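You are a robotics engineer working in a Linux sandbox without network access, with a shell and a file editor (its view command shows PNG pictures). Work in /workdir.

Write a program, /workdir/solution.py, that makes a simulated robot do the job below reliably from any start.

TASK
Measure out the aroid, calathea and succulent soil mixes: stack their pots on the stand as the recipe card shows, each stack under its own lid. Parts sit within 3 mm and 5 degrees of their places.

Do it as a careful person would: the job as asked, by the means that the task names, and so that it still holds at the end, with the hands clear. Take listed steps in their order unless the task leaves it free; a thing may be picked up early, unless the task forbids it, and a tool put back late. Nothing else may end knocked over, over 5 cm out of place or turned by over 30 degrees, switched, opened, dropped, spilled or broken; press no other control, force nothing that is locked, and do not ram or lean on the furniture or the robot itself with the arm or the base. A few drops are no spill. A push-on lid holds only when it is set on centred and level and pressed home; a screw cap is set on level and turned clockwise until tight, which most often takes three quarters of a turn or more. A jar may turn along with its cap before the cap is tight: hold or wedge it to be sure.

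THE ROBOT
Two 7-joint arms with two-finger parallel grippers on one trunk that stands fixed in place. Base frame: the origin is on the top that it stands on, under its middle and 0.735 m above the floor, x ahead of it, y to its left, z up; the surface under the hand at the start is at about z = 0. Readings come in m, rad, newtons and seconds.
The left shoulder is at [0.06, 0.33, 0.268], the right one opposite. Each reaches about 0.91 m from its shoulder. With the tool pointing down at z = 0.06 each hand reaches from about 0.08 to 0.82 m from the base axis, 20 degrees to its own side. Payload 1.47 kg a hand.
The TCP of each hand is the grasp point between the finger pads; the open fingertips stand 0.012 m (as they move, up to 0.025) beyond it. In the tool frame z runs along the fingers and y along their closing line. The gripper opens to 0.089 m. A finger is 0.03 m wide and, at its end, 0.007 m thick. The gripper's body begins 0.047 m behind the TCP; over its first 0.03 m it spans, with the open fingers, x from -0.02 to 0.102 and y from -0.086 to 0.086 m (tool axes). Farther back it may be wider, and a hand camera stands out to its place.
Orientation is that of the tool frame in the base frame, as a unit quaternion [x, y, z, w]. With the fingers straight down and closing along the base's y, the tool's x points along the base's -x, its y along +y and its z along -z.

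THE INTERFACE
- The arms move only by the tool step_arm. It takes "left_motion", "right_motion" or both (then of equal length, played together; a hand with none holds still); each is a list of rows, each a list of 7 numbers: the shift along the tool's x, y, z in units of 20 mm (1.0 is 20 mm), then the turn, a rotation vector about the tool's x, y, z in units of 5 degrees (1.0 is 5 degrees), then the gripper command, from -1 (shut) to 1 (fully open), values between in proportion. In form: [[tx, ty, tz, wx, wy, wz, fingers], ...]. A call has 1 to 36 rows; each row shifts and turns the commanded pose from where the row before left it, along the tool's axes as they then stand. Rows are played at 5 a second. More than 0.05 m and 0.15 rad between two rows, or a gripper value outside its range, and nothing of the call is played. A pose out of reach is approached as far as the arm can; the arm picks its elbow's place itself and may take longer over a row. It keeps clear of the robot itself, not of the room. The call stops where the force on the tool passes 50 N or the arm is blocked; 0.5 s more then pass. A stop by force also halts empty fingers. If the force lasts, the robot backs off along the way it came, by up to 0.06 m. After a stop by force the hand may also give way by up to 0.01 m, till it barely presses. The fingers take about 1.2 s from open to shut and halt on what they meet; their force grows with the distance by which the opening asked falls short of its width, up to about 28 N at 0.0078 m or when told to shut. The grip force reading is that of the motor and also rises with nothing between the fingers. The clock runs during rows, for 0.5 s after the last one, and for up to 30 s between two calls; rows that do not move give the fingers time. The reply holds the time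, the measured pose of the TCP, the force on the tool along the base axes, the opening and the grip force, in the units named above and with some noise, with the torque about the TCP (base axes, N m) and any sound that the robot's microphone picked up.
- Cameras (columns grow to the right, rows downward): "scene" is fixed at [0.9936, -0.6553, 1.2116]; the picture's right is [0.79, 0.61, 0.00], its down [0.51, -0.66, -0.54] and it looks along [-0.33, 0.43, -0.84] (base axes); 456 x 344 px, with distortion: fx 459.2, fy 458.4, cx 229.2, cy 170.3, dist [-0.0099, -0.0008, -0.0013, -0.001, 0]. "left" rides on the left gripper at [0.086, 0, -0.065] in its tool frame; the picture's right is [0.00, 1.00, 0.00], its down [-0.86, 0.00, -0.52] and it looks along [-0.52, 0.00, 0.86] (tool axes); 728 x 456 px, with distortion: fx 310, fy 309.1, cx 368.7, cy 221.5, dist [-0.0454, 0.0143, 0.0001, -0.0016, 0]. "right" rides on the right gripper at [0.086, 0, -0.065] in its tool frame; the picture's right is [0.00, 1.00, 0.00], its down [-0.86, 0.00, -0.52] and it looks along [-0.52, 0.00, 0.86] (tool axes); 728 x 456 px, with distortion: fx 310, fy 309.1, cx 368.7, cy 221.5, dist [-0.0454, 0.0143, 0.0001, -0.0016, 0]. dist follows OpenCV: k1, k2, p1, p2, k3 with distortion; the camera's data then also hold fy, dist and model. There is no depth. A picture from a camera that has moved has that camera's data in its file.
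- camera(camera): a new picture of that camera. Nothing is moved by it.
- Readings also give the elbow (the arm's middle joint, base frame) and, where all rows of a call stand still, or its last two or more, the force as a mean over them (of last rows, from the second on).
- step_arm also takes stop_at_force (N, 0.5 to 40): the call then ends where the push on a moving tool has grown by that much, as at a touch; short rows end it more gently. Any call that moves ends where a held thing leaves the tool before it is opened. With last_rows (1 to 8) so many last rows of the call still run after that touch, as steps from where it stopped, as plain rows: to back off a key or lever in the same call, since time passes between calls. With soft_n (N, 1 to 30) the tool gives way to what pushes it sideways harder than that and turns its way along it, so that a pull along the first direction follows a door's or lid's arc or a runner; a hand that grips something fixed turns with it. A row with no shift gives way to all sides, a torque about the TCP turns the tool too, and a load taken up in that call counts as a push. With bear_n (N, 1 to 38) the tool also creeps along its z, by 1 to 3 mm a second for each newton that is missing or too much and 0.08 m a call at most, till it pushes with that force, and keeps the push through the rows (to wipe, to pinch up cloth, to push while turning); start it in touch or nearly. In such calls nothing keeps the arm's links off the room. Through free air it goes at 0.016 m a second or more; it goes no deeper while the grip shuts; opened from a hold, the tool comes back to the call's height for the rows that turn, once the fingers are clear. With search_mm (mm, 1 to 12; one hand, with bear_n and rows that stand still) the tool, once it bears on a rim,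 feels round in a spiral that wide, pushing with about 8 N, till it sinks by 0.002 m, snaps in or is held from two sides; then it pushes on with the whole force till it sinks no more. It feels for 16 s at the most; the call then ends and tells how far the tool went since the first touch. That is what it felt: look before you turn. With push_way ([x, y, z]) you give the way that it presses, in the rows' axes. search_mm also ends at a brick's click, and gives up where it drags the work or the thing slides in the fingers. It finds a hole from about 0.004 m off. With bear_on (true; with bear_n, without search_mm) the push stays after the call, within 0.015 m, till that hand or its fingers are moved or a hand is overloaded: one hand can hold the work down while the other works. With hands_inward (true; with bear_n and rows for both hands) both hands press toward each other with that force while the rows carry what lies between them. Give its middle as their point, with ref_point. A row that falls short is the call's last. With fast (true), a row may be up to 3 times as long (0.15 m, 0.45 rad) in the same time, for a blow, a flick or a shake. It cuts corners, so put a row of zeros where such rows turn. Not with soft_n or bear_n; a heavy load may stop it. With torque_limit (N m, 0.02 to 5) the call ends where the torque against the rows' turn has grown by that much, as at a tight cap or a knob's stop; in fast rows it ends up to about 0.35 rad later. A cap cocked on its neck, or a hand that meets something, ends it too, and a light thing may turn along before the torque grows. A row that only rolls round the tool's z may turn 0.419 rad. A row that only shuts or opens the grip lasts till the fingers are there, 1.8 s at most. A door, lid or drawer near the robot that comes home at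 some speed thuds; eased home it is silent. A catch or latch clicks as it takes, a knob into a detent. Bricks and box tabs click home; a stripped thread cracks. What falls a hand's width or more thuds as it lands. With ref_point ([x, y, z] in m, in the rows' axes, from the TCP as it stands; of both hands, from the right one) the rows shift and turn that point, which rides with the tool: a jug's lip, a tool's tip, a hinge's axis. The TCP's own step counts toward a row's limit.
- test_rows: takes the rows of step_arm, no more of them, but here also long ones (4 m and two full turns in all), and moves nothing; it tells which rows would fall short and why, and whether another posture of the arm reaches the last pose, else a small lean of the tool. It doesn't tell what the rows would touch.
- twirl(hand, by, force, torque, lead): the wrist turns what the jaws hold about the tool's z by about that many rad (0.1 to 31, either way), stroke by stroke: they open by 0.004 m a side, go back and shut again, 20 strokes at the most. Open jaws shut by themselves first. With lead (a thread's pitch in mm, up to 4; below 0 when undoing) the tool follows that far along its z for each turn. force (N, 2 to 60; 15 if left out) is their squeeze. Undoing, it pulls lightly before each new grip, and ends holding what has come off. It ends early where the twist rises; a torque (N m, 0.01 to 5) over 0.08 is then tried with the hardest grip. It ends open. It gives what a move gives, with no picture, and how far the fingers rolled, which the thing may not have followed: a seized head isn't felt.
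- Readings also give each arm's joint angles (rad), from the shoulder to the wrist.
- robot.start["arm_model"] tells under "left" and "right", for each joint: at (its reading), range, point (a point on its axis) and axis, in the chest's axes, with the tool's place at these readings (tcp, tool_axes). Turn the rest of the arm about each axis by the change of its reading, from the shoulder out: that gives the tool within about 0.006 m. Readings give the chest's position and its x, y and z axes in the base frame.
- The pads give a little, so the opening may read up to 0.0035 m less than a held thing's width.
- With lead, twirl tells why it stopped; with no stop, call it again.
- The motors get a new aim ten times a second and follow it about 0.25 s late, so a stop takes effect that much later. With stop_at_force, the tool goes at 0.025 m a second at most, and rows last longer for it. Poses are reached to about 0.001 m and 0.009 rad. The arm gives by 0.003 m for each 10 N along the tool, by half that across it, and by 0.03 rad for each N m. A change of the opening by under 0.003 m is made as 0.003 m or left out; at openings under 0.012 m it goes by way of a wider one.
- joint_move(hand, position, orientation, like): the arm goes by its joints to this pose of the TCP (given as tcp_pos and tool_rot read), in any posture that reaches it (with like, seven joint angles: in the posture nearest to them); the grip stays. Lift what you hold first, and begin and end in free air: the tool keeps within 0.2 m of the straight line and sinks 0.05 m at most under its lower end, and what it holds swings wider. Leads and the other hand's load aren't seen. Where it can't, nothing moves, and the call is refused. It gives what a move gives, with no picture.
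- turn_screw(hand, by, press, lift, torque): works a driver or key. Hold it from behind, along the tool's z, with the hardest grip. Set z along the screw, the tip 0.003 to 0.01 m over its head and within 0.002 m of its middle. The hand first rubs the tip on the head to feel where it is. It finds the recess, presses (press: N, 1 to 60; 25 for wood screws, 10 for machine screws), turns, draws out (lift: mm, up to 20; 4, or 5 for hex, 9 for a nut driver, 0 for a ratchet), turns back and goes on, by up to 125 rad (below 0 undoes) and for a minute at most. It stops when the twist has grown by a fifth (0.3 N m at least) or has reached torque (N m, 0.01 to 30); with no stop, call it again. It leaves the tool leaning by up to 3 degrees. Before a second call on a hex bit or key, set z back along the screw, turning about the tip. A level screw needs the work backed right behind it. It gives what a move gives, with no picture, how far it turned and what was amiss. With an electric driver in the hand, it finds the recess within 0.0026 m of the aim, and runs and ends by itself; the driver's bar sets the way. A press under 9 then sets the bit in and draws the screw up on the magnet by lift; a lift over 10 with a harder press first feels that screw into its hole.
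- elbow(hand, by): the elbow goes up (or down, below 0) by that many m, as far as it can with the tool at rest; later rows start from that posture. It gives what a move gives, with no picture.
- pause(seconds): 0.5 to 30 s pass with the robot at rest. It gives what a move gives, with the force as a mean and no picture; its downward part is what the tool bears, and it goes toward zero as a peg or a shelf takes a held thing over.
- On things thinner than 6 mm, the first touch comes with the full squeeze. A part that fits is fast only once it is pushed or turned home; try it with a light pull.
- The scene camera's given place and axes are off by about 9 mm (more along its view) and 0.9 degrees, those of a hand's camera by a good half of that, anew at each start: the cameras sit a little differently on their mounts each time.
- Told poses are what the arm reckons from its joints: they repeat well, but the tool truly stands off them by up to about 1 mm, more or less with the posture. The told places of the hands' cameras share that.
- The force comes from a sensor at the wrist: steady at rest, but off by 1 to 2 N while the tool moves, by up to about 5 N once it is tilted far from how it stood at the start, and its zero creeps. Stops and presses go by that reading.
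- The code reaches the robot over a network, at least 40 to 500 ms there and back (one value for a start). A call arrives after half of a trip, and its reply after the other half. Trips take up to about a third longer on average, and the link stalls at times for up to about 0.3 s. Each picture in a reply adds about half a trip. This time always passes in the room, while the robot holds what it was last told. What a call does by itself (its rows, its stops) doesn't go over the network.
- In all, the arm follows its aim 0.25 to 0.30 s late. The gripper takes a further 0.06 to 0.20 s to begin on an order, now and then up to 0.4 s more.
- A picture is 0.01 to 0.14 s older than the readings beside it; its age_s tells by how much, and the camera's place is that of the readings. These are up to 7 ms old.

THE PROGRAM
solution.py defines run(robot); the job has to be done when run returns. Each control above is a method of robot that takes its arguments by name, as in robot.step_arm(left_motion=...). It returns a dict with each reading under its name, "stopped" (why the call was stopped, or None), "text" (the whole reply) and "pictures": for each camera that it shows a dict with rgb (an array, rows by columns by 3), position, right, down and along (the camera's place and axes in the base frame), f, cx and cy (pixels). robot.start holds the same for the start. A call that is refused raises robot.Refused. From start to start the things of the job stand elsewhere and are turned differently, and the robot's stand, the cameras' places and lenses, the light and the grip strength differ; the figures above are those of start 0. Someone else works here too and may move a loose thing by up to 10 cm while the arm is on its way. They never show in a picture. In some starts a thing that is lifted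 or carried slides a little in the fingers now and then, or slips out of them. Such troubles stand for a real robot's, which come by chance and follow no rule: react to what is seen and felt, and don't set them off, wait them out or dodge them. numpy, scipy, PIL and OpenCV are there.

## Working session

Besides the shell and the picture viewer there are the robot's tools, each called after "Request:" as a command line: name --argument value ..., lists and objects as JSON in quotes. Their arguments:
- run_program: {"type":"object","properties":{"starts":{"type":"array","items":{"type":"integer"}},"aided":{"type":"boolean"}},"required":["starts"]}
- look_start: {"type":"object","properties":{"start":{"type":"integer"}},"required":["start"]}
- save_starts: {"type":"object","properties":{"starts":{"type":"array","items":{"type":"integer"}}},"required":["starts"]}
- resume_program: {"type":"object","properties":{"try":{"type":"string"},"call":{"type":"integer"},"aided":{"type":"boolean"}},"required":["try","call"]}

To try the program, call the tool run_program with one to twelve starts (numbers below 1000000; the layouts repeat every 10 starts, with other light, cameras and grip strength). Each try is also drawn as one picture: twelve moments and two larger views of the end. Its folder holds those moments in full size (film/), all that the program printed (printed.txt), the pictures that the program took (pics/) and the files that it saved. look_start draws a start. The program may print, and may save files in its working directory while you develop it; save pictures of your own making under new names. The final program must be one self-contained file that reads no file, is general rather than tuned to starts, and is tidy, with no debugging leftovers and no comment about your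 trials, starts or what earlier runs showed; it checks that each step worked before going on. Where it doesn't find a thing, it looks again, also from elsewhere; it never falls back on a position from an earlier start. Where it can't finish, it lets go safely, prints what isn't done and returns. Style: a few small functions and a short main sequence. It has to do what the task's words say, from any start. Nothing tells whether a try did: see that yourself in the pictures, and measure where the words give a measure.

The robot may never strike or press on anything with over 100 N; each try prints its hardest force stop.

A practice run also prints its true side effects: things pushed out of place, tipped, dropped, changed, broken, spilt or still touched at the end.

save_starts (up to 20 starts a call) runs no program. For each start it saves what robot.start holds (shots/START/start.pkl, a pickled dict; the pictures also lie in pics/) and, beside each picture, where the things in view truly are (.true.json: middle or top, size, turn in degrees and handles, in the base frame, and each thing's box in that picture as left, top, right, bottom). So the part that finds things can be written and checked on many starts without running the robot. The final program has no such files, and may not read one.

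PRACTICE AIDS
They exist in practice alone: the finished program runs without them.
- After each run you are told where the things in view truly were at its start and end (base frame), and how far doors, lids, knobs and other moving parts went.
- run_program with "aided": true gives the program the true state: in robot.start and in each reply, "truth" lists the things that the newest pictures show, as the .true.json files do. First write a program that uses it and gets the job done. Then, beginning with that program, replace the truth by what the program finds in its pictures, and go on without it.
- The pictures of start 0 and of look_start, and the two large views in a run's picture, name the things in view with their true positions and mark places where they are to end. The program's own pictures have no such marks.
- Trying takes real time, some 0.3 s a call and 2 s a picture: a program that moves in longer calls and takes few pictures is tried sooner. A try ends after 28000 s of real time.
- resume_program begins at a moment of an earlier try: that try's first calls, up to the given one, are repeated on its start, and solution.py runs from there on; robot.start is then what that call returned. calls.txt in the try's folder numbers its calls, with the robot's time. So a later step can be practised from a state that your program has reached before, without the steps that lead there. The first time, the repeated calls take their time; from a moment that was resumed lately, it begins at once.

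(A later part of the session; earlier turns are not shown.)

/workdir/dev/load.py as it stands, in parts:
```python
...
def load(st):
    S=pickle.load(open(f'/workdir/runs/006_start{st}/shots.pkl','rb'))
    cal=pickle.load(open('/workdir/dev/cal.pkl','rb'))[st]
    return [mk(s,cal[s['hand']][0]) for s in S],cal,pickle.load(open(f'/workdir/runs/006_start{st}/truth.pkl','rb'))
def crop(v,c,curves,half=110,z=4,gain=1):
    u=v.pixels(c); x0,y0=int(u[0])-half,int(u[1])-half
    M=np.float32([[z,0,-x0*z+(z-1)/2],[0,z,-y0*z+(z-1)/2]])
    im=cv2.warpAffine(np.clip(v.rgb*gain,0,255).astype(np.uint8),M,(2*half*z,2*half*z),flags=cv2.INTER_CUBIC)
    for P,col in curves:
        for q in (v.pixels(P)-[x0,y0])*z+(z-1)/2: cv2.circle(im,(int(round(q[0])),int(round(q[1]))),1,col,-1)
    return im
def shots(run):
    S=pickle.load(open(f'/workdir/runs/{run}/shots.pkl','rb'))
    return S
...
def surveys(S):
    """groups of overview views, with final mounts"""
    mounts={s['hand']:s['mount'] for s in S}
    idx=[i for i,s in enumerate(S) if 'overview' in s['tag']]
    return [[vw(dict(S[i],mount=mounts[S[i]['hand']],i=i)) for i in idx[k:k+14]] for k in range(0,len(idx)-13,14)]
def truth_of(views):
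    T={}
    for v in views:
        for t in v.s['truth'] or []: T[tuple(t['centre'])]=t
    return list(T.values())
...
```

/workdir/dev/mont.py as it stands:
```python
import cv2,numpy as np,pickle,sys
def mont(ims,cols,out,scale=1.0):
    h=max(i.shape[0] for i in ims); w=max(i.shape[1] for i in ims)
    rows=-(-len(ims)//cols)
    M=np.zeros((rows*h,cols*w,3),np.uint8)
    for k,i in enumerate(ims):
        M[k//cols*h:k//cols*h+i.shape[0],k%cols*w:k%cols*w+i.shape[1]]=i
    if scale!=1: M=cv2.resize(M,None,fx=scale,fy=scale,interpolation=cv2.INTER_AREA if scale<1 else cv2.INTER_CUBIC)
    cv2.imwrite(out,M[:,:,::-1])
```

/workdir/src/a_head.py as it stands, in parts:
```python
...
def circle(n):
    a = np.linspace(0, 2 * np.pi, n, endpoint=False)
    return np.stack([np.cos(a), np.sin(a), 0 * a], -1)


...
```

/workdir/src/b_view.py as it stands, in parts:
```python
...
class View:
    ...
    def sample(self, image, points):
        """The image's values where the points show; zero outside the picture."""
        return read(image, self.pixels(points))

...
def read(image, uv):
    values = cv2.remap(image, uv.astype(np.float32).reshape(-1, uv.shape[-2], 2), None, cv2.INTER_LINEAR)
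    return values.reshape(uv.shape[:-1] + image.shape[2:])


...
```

```bash
cd /workdir; cat dev/g1.txt | tail -32; grep -v "truth-held\|see_held\|refit\|^        \|carry" runs/016_start91/log.txt | cut -c1-170 | sed -n 1,110p
```

```text
010_start44 17 17 []
010_start45 17 17 []
011_start56 17 17 []
011_start57 17 17 [('bark', np.float64(1.16), np.float64(1.72))]
011_start58 17 17 []
011_start59 17 17 []
012_start60 17 17 [('bark', np.float64(1.26), np.float64(1.6))]
012_start61 18 17 [('charcoal', np.float64(1.12), np.float64(2.07)), ('part', 9, np.float64(1.83))]
012_start62 17 17 []
012_start63 17 17 [('bark', np.float64(1.17), np.float64(1.71))]
012_start64 17 17 [('bark', np.float64(1.21), np.float64(1.55))]
012_start65 17 17 []
012_start66 17 17 []
012_start67 17 17 [('bark', np.float64(1.2), np.float64(1.6))]
012_start68 17 17 []
012_start69 17 17 [('coir', np.float64(1.15), np.float64(2.02))]
013_start70 17 17 [('coir', np.float64(1.38), np.float64(2.13))]
013_start71 18 17 [('part', 9, np.float64(1.89))]
013_start72 17 17 [('bark', np.float64(1.23), np.float64(1.76))]
013_start73 17 17 [('bark', np.float64(1.19), np.float64(1.67))]
013_start74 17 17 [('bark', np.float64(1.3), np.float64(1.54))]
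013_start75 17 17 []
013_start76 17 17 []
013_start77 17 17 []
013_start78 17 17 []
013_start79 17 17 []
013_start86 17 17 []
013_start87 17 17 []
014_start91 17 17 []
015_start91 17 17 []
015_start93 17 17 []
015_start95 17 17 []
  36    77    find_stand -> ('left', array([ 0.2, -4. ,  2.6, -0.8,  3.5,  1. ]), array([401.5, -76.8,  36. , 401.7,  15.4,  36. , 402. , 107.4,  37.2]))
  40    87    find_recipe -> ([['coir', 'bark', 'perlite', 'bark', 'charcoal'], ['coir', 'coir', 'bark', 'coir', 'perlite'], ['grit', 'coir', 'grit', 'perlite']], array([
  72   156    find_stand -> ('right', array([  3.8,   2.9,  -0.1,  -5.1,   3.8, -11.1]), array([400.6, -77.3,  36. , 400.5,  14.5,  36. , 400.6, 106.3,  37. ]))
  74   163    survey -> pic 30
  74   163 pick left charcoal top[527.1  85.7  45. ] tilt0 s0.57 pic 30
  78   192 SETBACK in pick the charcoal was no longer in its place pic 32
 118   281    survey -> pic 46
 118   281 pick left grit top[633.6 394.7  45. ] tilt0 s0.52 pic 46
 125   316    pick -> yaw 180 op 52.0 j1 0.43 held foot[-1.1  0.  31.7] pitch0.1 s0.52
 129   324 insert [402.  107.4  33. ]
 133   332    feel True tcp-goal [-0.1 -0.2 12.4] F [-0.5  0.1 -0.8] foot z 37.4
 137   338    feel True tcp-goal [-0.3 -0.4 13.1] F [ 0.   0.4 -0.3] foot z 38.1
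 143   346    feel True tcp-goal [ 0.6 -0.  13.8] F [-0.3  0.5 -0.2] foot z 38.8
 148   354    feel True tcp-goal [ 0.2 -0.1 13.3] F [ 0.6 -0.3 -0.6] foot z 38.3
 155   365    feel True tcp-goal [ 0.3 -0.7  8.2] F [ 0.2  0.9 -0.3] foot z 33.2
 155   365    insert -> True
 157   369 check_stack 2
 161   374    check_stack -> n=1 grit top[400.4 106.2  68.8] tilt0 s0.54 off [-0.1 -0.1]
 163   380 pick right coir top[ 526.1 -180.4   45. ] tilt0 s0.51 pic 57
 170   395    pick -> yaw -150 op 51.6 j1 0.84 held foot[ 0.6  0.  31.3] pitch0.1 s0.63
 174   401 insert [400.6 -77.3  33. ]
 181   414    feel True tcp-goal [-0.1 -0.4  8.7] F [-0.4  0.1  0.4] foot z 33.7
 181   414    insert -> True
 183   417 check_stack 0
 187   423    check_stack -> n=1 coir top[400.6 -77.5  69. ] tilt0 s0.61 off [ 0.  -0.3]
 189   429 pick left coir top[633.6  85.7  45. ] tilt0 s0.50 pic 64
 196   443    pick -> yaw 180 op 52.0 j1 0.74 held foot[-0.2 -0.  30.9] pitch-0.5 s0.61
 206   458 TESTSLIP 0.6 coir [401.7  15.4  33. ] opening 0.0
 209   464 check_stack 1
 213   470 SETBACK in check_stack the coir was not on its stack pic 71
 247   550    survey -> pic 85
 247   550 pick left coir top[484.3  20.4  45. ] tilt0 s0.29 pic 85
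 254   580    pick -> yaw 180 op 51.2 j1 0.91 held foot[-7.4 -0.  29.6] pitch21.3 s0.50
 256   580 set_down left
 259   594    feel True tcp-goal [ 0.5  0.5 10.3] F [-0.3  0.8 -0.4] foot z 7.3
 263   605 pick left coir top[610.  114.5  45. ] tilt0 s0.63 pic 89
 270   620    pick -> yaw 210 op 52.0 j1 0.74 held foot[-0.2  0.  31.2] pitch0.1 s0.60
 274   626 insert [401.7  15.4  33. ]
 278   635    feel True tcp-goal [ 0.4 -0.6  8.5] F [ 0.1  0.6 -0.1] foot z 33.5
 278   635    insert -> True
 280   639 check_stack 1
 284   644    check_stack -> n=1 coir top[399.7  14.7  69. ] tilt0 s0.62 off [-0.7  0.2]
 286   651 pick left coir top[620.7 213.   45. ] tilt0 s0.55 pic 96
 293   666    pick -> yaw 180 op 51.6 j1 0.67 held foot[-0.4  0.  30.3] pitch0.5 s0.57
 297   672 insert [401.9 107.3  63. ]
 302   682    feel True tcp-goal [ 0.6 -0.2  8.8] F [ 0.   0.2 -0.2] foot z 63.8
 302   682    insert -> True
 304   686 check_stack 2
 308   692    check_stack -> n=2 coir top[401.  106.6  98.8] tilt0 s0.61 off [0.4 0.3]
 310   697 pick left coir top[495.7 319.5  45. ] tilt0 s0.60 pic 103
 317   711    pick -> yaw 180 op 52.0 j1 0.72 held foot[-0.2  0.  30.8] pitch-0.2 s0.63
 327   727 TESTSLIP 1.0 coir [401.3  15.5  63. ] opening 0.0
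 330   733 check_stack 1
 334   739 SETBACK in check_stack the coir was not on its stack pic 110
 374   827    survey -> pic 124
 374   827 pick left coir top[509.4  33.4  45. ] tilt0 s0.36 pic 124
 381   855    pick -> yaw 150 op 52.0 j1 0.93 held foot[-9.1  0.  35.3] pitch23.2 s0.37
 385   861 insert [401.3  15.5  63. ]
 390   873    feel False tcp-goal [ 0.5 -1.3 -0.7] F [0.6 0.1 0.3] foot z 54.3
 390   873 SETBACK in insert the coir did not go into its seat pic 129
 391   874 set_down left
 394   886    feel False tcp-goal [-1.  -0.2 -1.1] F [ 0.6  0.8 -0.6] foot z -4.1
 430   966    survey -> pic 143
 430   966 pick left coir top[549.4  94.5  45. ] tilt0 s0.35 pic 143
 437   994    pick -> yaw 180 op 51.6 j1 0.82 held foot[-6.7  0.  37.6] pitch18.1 s0.41
 439   994 set_down left
 442  1007    feel True tcp-goal [ 1.1 -1.1 16.7] F [0.2 0.5 0.5] foot z 13.7
 446  1015 pick left coir top[590.  134.5  45. ] tilt0 s0.46 pic 147
 448  1019 SETBACK in pick the coir was no longer in its place pic 148
 482  1096    survey -> pic 162
 482  1096 pick left coir top[612.2 139.5  45. ] tilt0 s0.40 pic 162
 489  1127    pick -> yaw 180 op 51.6 j1 0.72 held foot[-6.6 -0.  36.6] pitch17.7 s0.40
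 491  1127 set_down left
 494  1139    feel True tcp-goal [ 0.1  0.1 15.1] F [ 0.2  0.7 -0.4] foot z 12.1
 498  1147 pick left coir top[610.  134.5  45. ] tilt0 s0.31 pic 166
 505  1162    pick -> yaw 180 op 51.6 j1 0.73 held foot[-7.7  0.  36.3] pitch20.8 s0.40
 507  1162 set_down left
 510  1174    feel True tcp-goal [ 0.2 -0.6 14.8] F [0.6 0.8 0.1] foot z 11.7
 514  1183 pick left coir top[610.  134.5  45. ] tilt0 s0.36 pic 170
 521  1197    pick -> yaw 180 op 52.0 j1 0.72 held foot[-6.7  0.  37.2] pitch17.4 s0.39
 523  1197 set_down left
 526  1209    feel True tcp-goal [-0.5  0.6 15.4] F [0.5 0.2 0.5] foot z 12.4
 530  1217 pick left coir top[610.  134.5  45. ] tilt0 s0.31 pic 174
 537  1232    pick -> yaw 180 op 52.0 j1 0.73 held foot[-7.   0.  36.1] pitch19.7 s0.38
 539  1232 set_down left
 542  1244    feel True tcp-goal [-0.6  0.1 15.1] F [0.6 0.4 0.3] foot z 12.1
 546  1253 pick left coir top[610.  134.5  45. ] tilt0 s0.34 pic 178
 553  1268    pick -> yaw 180 op 52.0 j1 0.72 held foot[-7.   0.  37.4] pitch17.9 s0.41
 555  1268 set_down left
 558  1279    feel True tcp-goal [ 1.1  0.1 14.7] F [0.8 0.6 0.1] foot z 11.6
 562  1288 pick left coir top[610.  134.5  45. ] tilt0 s0.34 pic 182
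 569  1304    pick -> yaw 180 op 52.0 j1 0.73 held foot[-8.1  0.  37. ] pitch21.0 s0.41
 571  1304 set_down left
 574  1316    feel True tcp-goal [ 0.3  0.3 14.3] F [0.8 0.3 0.2] foot z 11.3
 578  1324 pick left coir top[610.  134.5  45. ] tilt0 s0.35 pic 186
 585  1338    pick -> yaw 180 op 51.6 j1 0.72 held foot[-6.4  0.  37.6] pitch17.6 s0.41
 587  1338 set_down left
 590  1350    feel True tcp-goal [ 0.4 -0.1 14.5] F [0.2 0.5 0.9] foot z 11.4
 594  1359 pick left coir top[610.  134.5  45. ] tilt0 s0.33 pic 190
 601  1375    pick -> yaw 180 op 51.6 j1 0.73 held foot[-8.   0.  36.8] pitch20.7 s0.42
 603  1375 set_down left
 606  1387    feel True tcp-goal [ 0.2  0.3 14.6] F [0.8 0.1 0.8] foot z 11.6
 610  1396 pick left coir top[610.  134.5  45. ] tilt0 s0.35 pic 194
 618  1412    pick -> yaw 180 op 51.6 j1 0.73 held foot[-7.5  0.  36.4] pitch19.9 s0.42
 620  1412 set_down left
 623  1424    feel True tcp-goal [-0.2 -0.3 14.7] F [0.7 0.4 0.8] foot z 11.7
 627  1432 pick left coir top[610.  134.5  45. ] tilt0 s0.34 pic 198
 634  1447    pick -> yaw 180 op 51.2 j1 0.72 held foot[-6.9  0.  36.4] pitch17.7 s0.39
 636  1447 set_down left
 639  1459    feel True tcp-goal [ 1.1 -0.3 15.1] F [0.3 0.4 0.4] foot z 12.0
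```

View /workdir/runs/016_start91/film.png

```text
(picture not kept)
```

```bash
cd /workdir; grep -n "TESTSLIP" runs/016_start91/log.txt; n=$(grep -n "TESTSLIP" runs/016_start91/log.txt | tail -1 | cut -d: -f1); tail -n +$((n-3)) runs/016_start91/log.txt | grep -v "truth-held\|see_held\|carry" | cut -c1-150 | head -70; for s in 96 98; do grep -B3 -A3 "STOP" runs/016_start$s/log.txt | cut -c1-200; done
```

```text
98: 206   458 TESTSLIP 0.6 coir [401.7  15.4  33. ] opening 0.0
169: 327   727 TESTSLIP 1.0 coir [401.3  15.5  63. ] opening 0.0
497: 917  2101 TESTSLIP 0.9 coir [400.1  14.6  63. ] opening 0.0
591:1100  2514 TESTSLIP 0.95 grit [400.8 106.5  93. ] opening 52.0
694:1283  2912 TESTSLIP 1.0 charcoal [401.  -77.2 153. ] opening 0.0
1279  2908 SOUND ['heard: thud']
1283  2912 TESTSLIP 1.0 charcoal [401.  -77.2 153. ] opening 0.0
1286  2919 check_stack 0
1290  2925 SETBACK in check_stack the charcoal was not on its stack pic 391
1324  3004    survey -> pic 405
        aroid top[361.3 414.2  29. ] tilt0 s0.66
        succulent top[ 482.4 -364.1   29. ] tilt0 s0.66
        calathea top[632.8 -51.9  29. ] tilt0 s0.56
        part top[454.6 -77.2  68.3] tilt3 s0.54
        perlite top[ 383.6 -380.5   45. ] tilt0 s0.29
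1324  3004 pick right part top[454.6 -77.2  68.3] tilt3 s0.54 pic 405
1326  3025    refit -> part top[453.6 -77.2  63.1] tilt13 s0.51
1327  3029 SETBACK in pick a place was out of reach pic 406
1366  3115    survey -> pic 420
        succulent top[ 482.6 -364.1   29. ] tilt0 s0.67
        aroid top[361.5 414.2  29. ] tilt0 s0.67
        calathea top[633.  -52.3  29. ] tilt0 s0.56
        part top[457.2 -77.1  68.3] tilt1 s0.54
        perlite top[ 383.6 -380.3   45. ] tilt0 s0.29
1366  3115 pick right part top[457.2 -77.1  68.3] tilt1 s0.54 pic 420
1368  3140    refit -> part top[454.2 -79.2  59.1] tilt3 s0.48
1369  3144 SETBACK in pick a place was out of reach pic 421
1408  3230    survey -> pic 435
        aroid top[361.5 414.4  29. ] tilt0 s0.68
        succulent top[ 482.6 -364.1   29. ] tilt0 s0.65
        part top[537.9  -4.7  45. ] tilt0 s0.59
        calathea top[645.7 -50.6  29. ] tilt0 s0.53
        part top[593.5 -82.4  33.6] tilt90 s0.47
        part top[ 536.5 -179.6   33.9] tilt22 s0.32
        perlite top[ 383.2 -380.1   45. ] tilt0 s0.31
        part top[257.3 192.8  87.6] tilt2 s0.31
        part top[ 531.3 -112.9   45. ] tilt0 s0.24
1408  3230 pick right calathea top[645.7 -50.6  29. ] tilt0 s0.53 pic 435
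1410  3260    refit -> calathea top[645.2 -50.9  19.4] tilt21 s0.67
1412  3263    refit -> calathea top[646.  -50.6  21.1] tilt24 s0.51
1415  3270    pick -> yaw -165 op 52.8 j1 0.75 held foot[-6.3  0.  34.1] pitch24.1 s0.51
1415  3270 set_down right
1418  3282    feel True tcp-goal [ 0.6  0.3 11.6] F [ 0.7  0.5 -1. ] foot z 8.6
1454  3362    survey -> pic 451
        succulent top[ 482.4 -364.1   29. ] tilt0 s0.66
        aroid top[361.3 414.2  29. ] tilt0 s0.63
        calathea top[ 611.8 -284.1   29. ] tilt0 s0.56
        part top[537.2  -5.1  45. ] tilt0 s0.54
        part top[582.6 -82.2  33.9] tilt90 s0.50
        part top[ 533.4 -117.    38.1] tilt16 s0.33
        part top[ 534.6 -175.8   35.5] tilt22 s0.33
        perlite top[ 383.6 -380.1   45. ] tilt0 s0.30
1454  3362 pick right part top[582.6 -82.2  33.9] tilt90 s0.50 pic 451
1456  3388    refit -> part top[583.  -81.8  33.1] tilt90 s0.55
1458  3392    refit -> part top[583.  -81.6  33. ] tilt90 s0.59
1461  3399    pick -> yaw -274 op 52.0 j1 0.84 held foot[-21.5   0.    8.8] pitch89.9 s0.59
1461  3399 set_down right
1464  3413    feel True tcp-goal [-0.7 -0.3 23.4] F [-0.1  0.8  0.4] foot z 20.5
1510  3510    survey -> pic 467
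        aroid top[361.5 414.2  29. ] tilt0 s0.68
        succulent top[ 482.6 -364.1   29. ] tilt0 s0.67
        calathea top[ 612.6 -284.2   29. ] tilt0 s0.55
        part top[538.1  -4.9  45. ] tilt0 s0.54
        charcoal top[ 583.9 -396.7   45. ] tilt0 s0.51
        part top[ 532.8 -116.    36. ] tilt19 s0.32
        perlite top[ 383.3 -380.3   45. ] tilt0 s0.30
        part top[ 223.4 -195.1   36.9] tilt90 s0.30
        part top[ 538.9 -175.1   45. ] tilt0 s0.26
1510  3510 pick right charcoal top[ 583.9 -396.7   45. ] tilt0 s0.51 pic 467
1512  3544    refit -> charcoal top[ 584.2 -397.1   45. ] tilt0 s0.52
1514  3547    refit -> charcoal top[ 585.1 -397.1   45. ] tilt0 s0.50
1517  3554    pick -> yaw -180 op 51.6 j1 0.49 held foot[ 0.1 -0.  31.2] pitch0.2 s0.52
1521  3562 insert [401.  -77.2 153. ]
1525  3573    feel False tcp-goal [0.  0.5 0. ] F [ 0.   0.3 -0.9] foot z 145.0
1525  3573 SETBACK in insert the charcoal did not go into its seat pic 472
  90   197    refit -> perlite top[589.6 530.4  36.6] tilt15 s0.44
  92   200    refit -> perlite top[589.4 532.5  45. ] tilt0 s0.35
  95   205    pick -> yaw 180 op 51.7 j1 0.25 held foot[-1.1  0.  32.3] pitch0.2 s0.32
  97   213 STOP left stopped in row 10 (left hand): the arm was blocked (upper arm on something outside); the commanded pose is now [550.7 473.9 139.6] 0.0517
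  98   214 set_down left
 101   225    feel True tcp-goal [ 0.5  0.  11.3] F [0.3 0.2 0.4] foot z 8.3
 141   297    survey -> pic 48
  76   156    refit -> bark top[ 579.  -421.1   45. ] tilt0 s0.47
  78   158    refit -> bark top[ 579.4 -420.9   45. ] tilt0 s0.51
  81   164    pick -> yaw -180 op 52.2 j1 0.46 held foot[ 0.3  0.  31.5] pitch0.0 s0.47
  83   170 STOP right stopped in row 11 (right hand): the arm was blocked; the commanded pose is now the measured one [ 571.4 -345.3  141. ] 0.0522
  86   174 set_down right
  89   185    feel True tcp-goal [-0.4 -0.6 12.1] F [-0.8 -0.3  1.2] foot z 9.1
 133   260    survey -> pic 46
```

```bash
cd /workdir; grep -h "check_stack -> " runs/01[0-6]_*/log.txt | sed 's/.*n=. \([a-z]*\) .* s\([0-9.]*\) off.*/\1 \2/' | grep -v check | sort -k2 -n | awk '{c[$1]++; if(c[$1]<=3) m[$1]=m[$1]" "$2} END{for(k in c) print k,c[k],m[k]}'; for s in 96 98; do echo == $s; n=$(grep -n "TESTSLIP" runs/016_start$s/log.txt | tail -2 | head -1| cut -d: -f1); tail -n +$n runs/016_start$s/log.txt | grep -v "see_held\|carry\|aroid\|calathea\|succulent\|SOUND" | cut -c1-130 | head -48; done
```

```text
grit 71  0.37 0.38 0.39
charcoal 32  0.44 0.45 0.46
coir 175  0.42 0.43 0.44
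perlite 95  0.31 0.33 0.33
calathea 27  0.50 0.50 0.51
bark 104  0.40 0.41 0.42
succulent 29  0.56 0.58 0.58
aroid 29  0.54 0.54 0.54
== 96
 677  1395 TESTSLIP 0.9 perlite [401.6  22.9  93. ] opening 0.0
 680  1401 check_stack 0
 684  1405 SETBACK in check_stack the perlite was not on its stack pic 219
 722  1478    survey -> pic 233
        bark top[564.4 266.8  45. ] tilt0 s0.60
        charcoal top[636.2 196.7  45. ] tilt0 s0.55
        bark top[359.8 310.3  45. ] tilt0 s0.55
        coir top[382.5 392.5  45. ] tilt0 s0.55
        grit top[570.4  34.9  45. ] tilt0 s0.53
        perlite top[550.9 495.6  45. ] tilt0 s0.42
        perlite top[505.9  12.   38. ] tilt17 s0.36
        perlite top[ 629.8 -179.2   45. ] tilt0 s0.33
 722  1478 pick left perlite top[505.9  12.   38. ] tilt17 s0.36 pic 233
 724  1493    refit -> perlite top[510.7  16.2  32.5] tilt13 s0.51
 726  1496    refit -> perlite top[510.1  18.3  28.5] tilt25 s0.40
 728  1500    feel True tcp-goal [-0.  -0.1  3.4] F [ 0.3  0.1 -0.9] 
 728  1500 SETBACK in pick a finger met something beside the perlite pic 235
 766  1570    survey -> pic 249
        bark top[564.4 267.4  45. ] tilt0 s0.60
        charcoal top[636.2 197.2  45. ] tilt0 s0.57
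        coir top[382.5 392.6  45. ] tilt0 s0.55
        bark top[359.8 310.5  45. ] tilt0 s0.54
        grit top[570.6  35.1  45. ] tilt0 s0.54
        perlite top[550.5 495.2  45. ] tilt0 s0.36
        perlite top[ 629.8 -179.4   45. ] tilt0 s0.33
        perlite top[508.7  15.9  45. ] tilt0 s0.31
 766  1570 pick left perlite top[508.7  15.9  45. ] tilt0 s0.31 pic 249
 768  1589    refit -> perlite top[512.6  14.6  33.1] tilt21 s0.55
 770  1591    refit -> perlite top[513.9  16.2  36.3] tilt32 s0.43
 773  1597    pick -> yaw 180 op 51.7 j1 0.89 held foot[-11.   -0.   31.2] pitch31.6 s0.43
 774  1597       truth-held [ 3.5 -1.  -6.1] tilt 180
 775  1597       truth-held [ 3.5 -1.  -6.1] tilt 180
 775  1597 set_down left
 778  1608    feel True tcp-goal [ 1.3  0.5 16. ] F [ 0.1 -0.4  0.3] foot z 13.0
 782  1616 pick right perlite top[550. -65.  45.] tilt0 s0.43 pic 253
 784  1620    refit -> perlite top[559.9 -64.7  39.4] tilt13 s0.41
 786  1623    refit -> perlite top[564.7 -64.3  38.1] tilt25 s0.31
 789  1628    pick -> yaw -180 op 51.7 j1 0.82 held foot[-9.1  0.  32.1] pitch24.1 s0.31
 790  1628       truth-held [ 2.7  0.  -5.3] tilt 180
 791  1628       truth-held [ 1.7  0.6 -8.6] tilt 180
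 791  1628 set_down right
 794  1639    feel True tcp-goal [ 0.2 -0.6 12.5] F [0.2 0.7 0.5] foot z 9.5
 798  1648 pick right perlite top[550. -65.  45.] tilt0 s0.30 pic 257
 800  1652    refit -> perlite top[559.7 -71.5  40. ] tilt12 s0.41
 802  1655    refit -> perlite top[564.4 -71.4  38. ] tilt27 s0.31
 805  1661    pick -> yaw -180 op 52.1 j1 0.81 held foot[-9.6  0.  31.2] pitch26.4 s0.31
 806  1661       truth-held [ 2.5  0.6 -5.2] tilt 180
 807  1661       truth-held [ 5.2 -0.5 -7.1] tilt 180
== 98
 831  1609 TESTSLIP 0.95 perlite [401.5 105.6 123. ] opening 0.0
 834  1613 check_stack 2
 838  1618 SETBACK in check_stack the perlite was not on its stack pic 265
 872  1679    survey -> pic 279
        charcoal top[366.8 386.4  45. ] tilt0 s0.54
        coir top[ 548.6 -269.6   45. ] tilt0 s0.52
        bark top[ 569.8 -345.4   45. ] tilt0 s0.50
        perlite top[ 436.9 -302.7   35.7] tilt26 s0.46
        part top[248.9 241.8  43.8] tilt90 s0.32
        part top[452.6 101.1  66.6] tilt23 s0.31
 872  1679 pick left part top[248.9 241.8  43.8] tilt90 s0.32 pic 279
 874  1707 SETBACK in refit the part was no longer in its place pic 280
 874  1707 SETBACK in pick the part was no longer in its place pic 280
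 912  1774    survey -> pic 294
        bark top[ 569.6 -345.6   45. ] tilt0 s0.58
        charcoal top[366.6 386.4  45. ] tilt0 s0.55
        coir top[ 548.3 -269.4   45. ] tilt0 s0.53
        perlite top[ 438.3 -305.2   35. ] tilt25 s0.48
        part top[447.5  97.5  50. ] tilt40 s0.24
 912  1774 pick right perlite top[ 438.3 -305.2   35. ] tilt25 s0.48 pic 294
 914  1791    refit -> perlite top[ 437.3 -307.2   30.4] tilt24 s0.65
 916  1793    refit -> perlite top[ 437.1 -306.9   28.2] tilt25 s0.49
 919  1799    pick -> yaw -154 op 51.4 j1 0.89 held foot[-8.9  0.  41.4] pitch24.0 s0.49
 920  1799       truth-held [  4.5   0.6 -15.2] tilt 180
 921  1799       truth-held [ 4.7 -0.2 -8.7] tilt 180
 921  1799 set_down right
 924  1811    feel True tcp-goal [ 0.1 -0.  14.9] F [-2.3  0.3  2.4] foot z 11.9
 928  1819 pick right perlite top[ 430.  -305.2   45. ] tilt0 s0.39 pic 298
 930  1822 SETBACK in refit the perlite was no longer in its place pic 299
 930  1822 SETBACK in pick the perlite was no longer in its place pic 299
 968  1889    survey -> pic 313
        bark top[ 569.8 -345.5   45. ] tilt0 s0.52
        charcoal top[366.9 386.2  45. ] tilt0 s0.50
        coir top[ 548.3 -269.4   45. ] tilt0 s0.49
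        perlite top[ 449.7 -303.8   34.8] tilt27 s0.48
        part top[273.8 240.7  47.1] tilt24 s0.30
        part top[453.2  97.9  66.3] tilt19 s0.30
 968  1889 pick left part top[453.2  97.9  66.3] tilt19 s0.30 pic 313
 970  1911    refit -> part top[452.6  97.9  64.6] tilt21 s0.36
 972  1914    refit -> part top[451.8  98.5  62.2] tilt24 s0.34
 976  1920    pick -> yaw 176 op 51.4 j1 0.91 held foot[-6.4  0.  30.1] pitch23.8 s0.34
 976  1920 set_down left
 979  1930    feel True tcp-goal [-0.4 -0.3 24.3] F [ 0.1 -0.4  0.7] foot z 21.3
1015  1997    survey -> pic 329
        bark top[ 569.8 -345.4   45. ] tilt0 s0.56
        charcoal top[366.8 386.4  45. ] tilt0 s0.53
        coir top[ 548.4 -269.2   45. ] tilt0 s0.51
        perlite top[ 450.4 -304.9   35. ] tilt27 s0.49
```

```bash
cd /workdir; for f in runs/01[0-6]_*/log.txt; do awk -v f=$f '/pick -> /{t=$2} /STOP.*(left the|leaves|slip|held)/{print f, $2-t, $0} / insert \[/{d[$2-t]++} END{}' $f; done | cut -c6-220; cat runs/01[23]_*/log.txt | awk '/pick -> /{t=$2} / insert \[/{d[$2-t]++} END{for(k in d) print k, d[k]}' | sort -n
```

```text
010_start41/log.txt 5  446   728 STOP left stopped in row 19 (left hand): the held thing left the tool; the commanded pose is now the measured one [513.4 238.7 128.9] 0.0224
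010_start42/log.txt 2   76   171 STOP left stopped in row 5 (left hand): the held thing left the tool; the commanded pose is now the measured one [513.5  87.3  90.2] 0.0065
010_start42/log.txt 3  474   883 STOP left stopped in row 10 (left hand): the held thing left the tool; the commanded pose is now the measured one [562.8 243.8 129.9] 0.0092
010_start44/log.txt 3  249   453 STOP left stopped in row 9 (left hand): the held thing left the tool; the commanded pose is now the measured one [501.5 163.3  90.3] 0.0328
010_start44/log.txt 2  504   888 STOP right stopped in row 5 (right hand): the held thing left the tool; the commanded pose is now the measured one [ 519.  -268.1  100.1] 0.018
012_start60/log.txt 5  319   563 STOP right stopped in row 19 (right hand): the held thing left the tool; the commanded pose is now the measured one [509.2  14.4  89.5] 0.0212
012_start67/log.txt 7  348   698 STOP left stopped in row 8 (left hand): the held thing left the tool; the commanded pose is now the measured one [510.  -76.6  90.1] 0.0228
013_start77/log.txt 3  462   793 STOP left stopped in row 7 (left hand): the held thing left the tool; the commanded pose is now the measured one [524.4 191.   90.3] 0.0159
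013_start86/log.txt 3  526   977 STOP right stopped in row 10 (right hand): the held thing left the tool; the commanded pose is now the measured one [ 545.6 -124.1   89.3] 0.0239
013_start87/log.txt 6  590  1028 STOP right stopped in row 10 (right hand): the held thing left the tool; the commanded pose is now the measured one [510.2 -22.6  89.4] 0.0125
0 1
4 4
5 37
6 102
7 131
8 80
9 18
10 2
```

```bash
cd /workdir; cat > dev/u1.py <<'EOF'
exec(open('/workdir/dev/load.py').read())
ims=[]
for run,k in (('016_start91',-1),('016_start96',-1),('016_start98',-1)):
    S=shots(run); V=surveys(S)[k]; T=truth_of(V)
    ups=[t for t in T if t['tilt']>150]
    print(run,[(t['name'],t['centre'],t['tilt']) for t in T if t['tilt']>5])
    for t in ups[:2]:
        c=np.array(t['centre'],float)
        vs=[v for v in V if v.sample(v.clear,c[None])>0.5]; vs.sort(key=lambda v:np.linalg.norm(v.place-c))
        for v in vs[:4]:
            cur=[(c+circle(30)*0.0203+[0,0,0.018],(255,0,0)),(c+circle(30)*0.026+[0,0,0.012],(0,255,0)),(c+circle(30)*0.026+[0,0,-0.018],(0,0,255))]
            ims.append(crop(v,c,cur,half=48,z=3))
    del S
print(len(ims))
rows=[np.hstack(ims[i:i+4]) for i in range(0,len(ims)-3,4)]
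cv2.imwrite('v/a.png',np.vstack(rows)[...,::-1])
EOF
python3 dev/u1.py
```

```text
016_start91 [('coco coir pot', [0.4, -0.076, 0.059], 89), ('orchid bark pot', [0.54, -0.175, 0.027], 180), ('perlite pot', [0.53, -0.118, 0.027], 180)]
016_start96 [('perlite pot', [0.636, -0.109, 0.027], 180)]
016_start98 [('perlite pot', [0.149, 0.49, -0.574], 90)]
12
```

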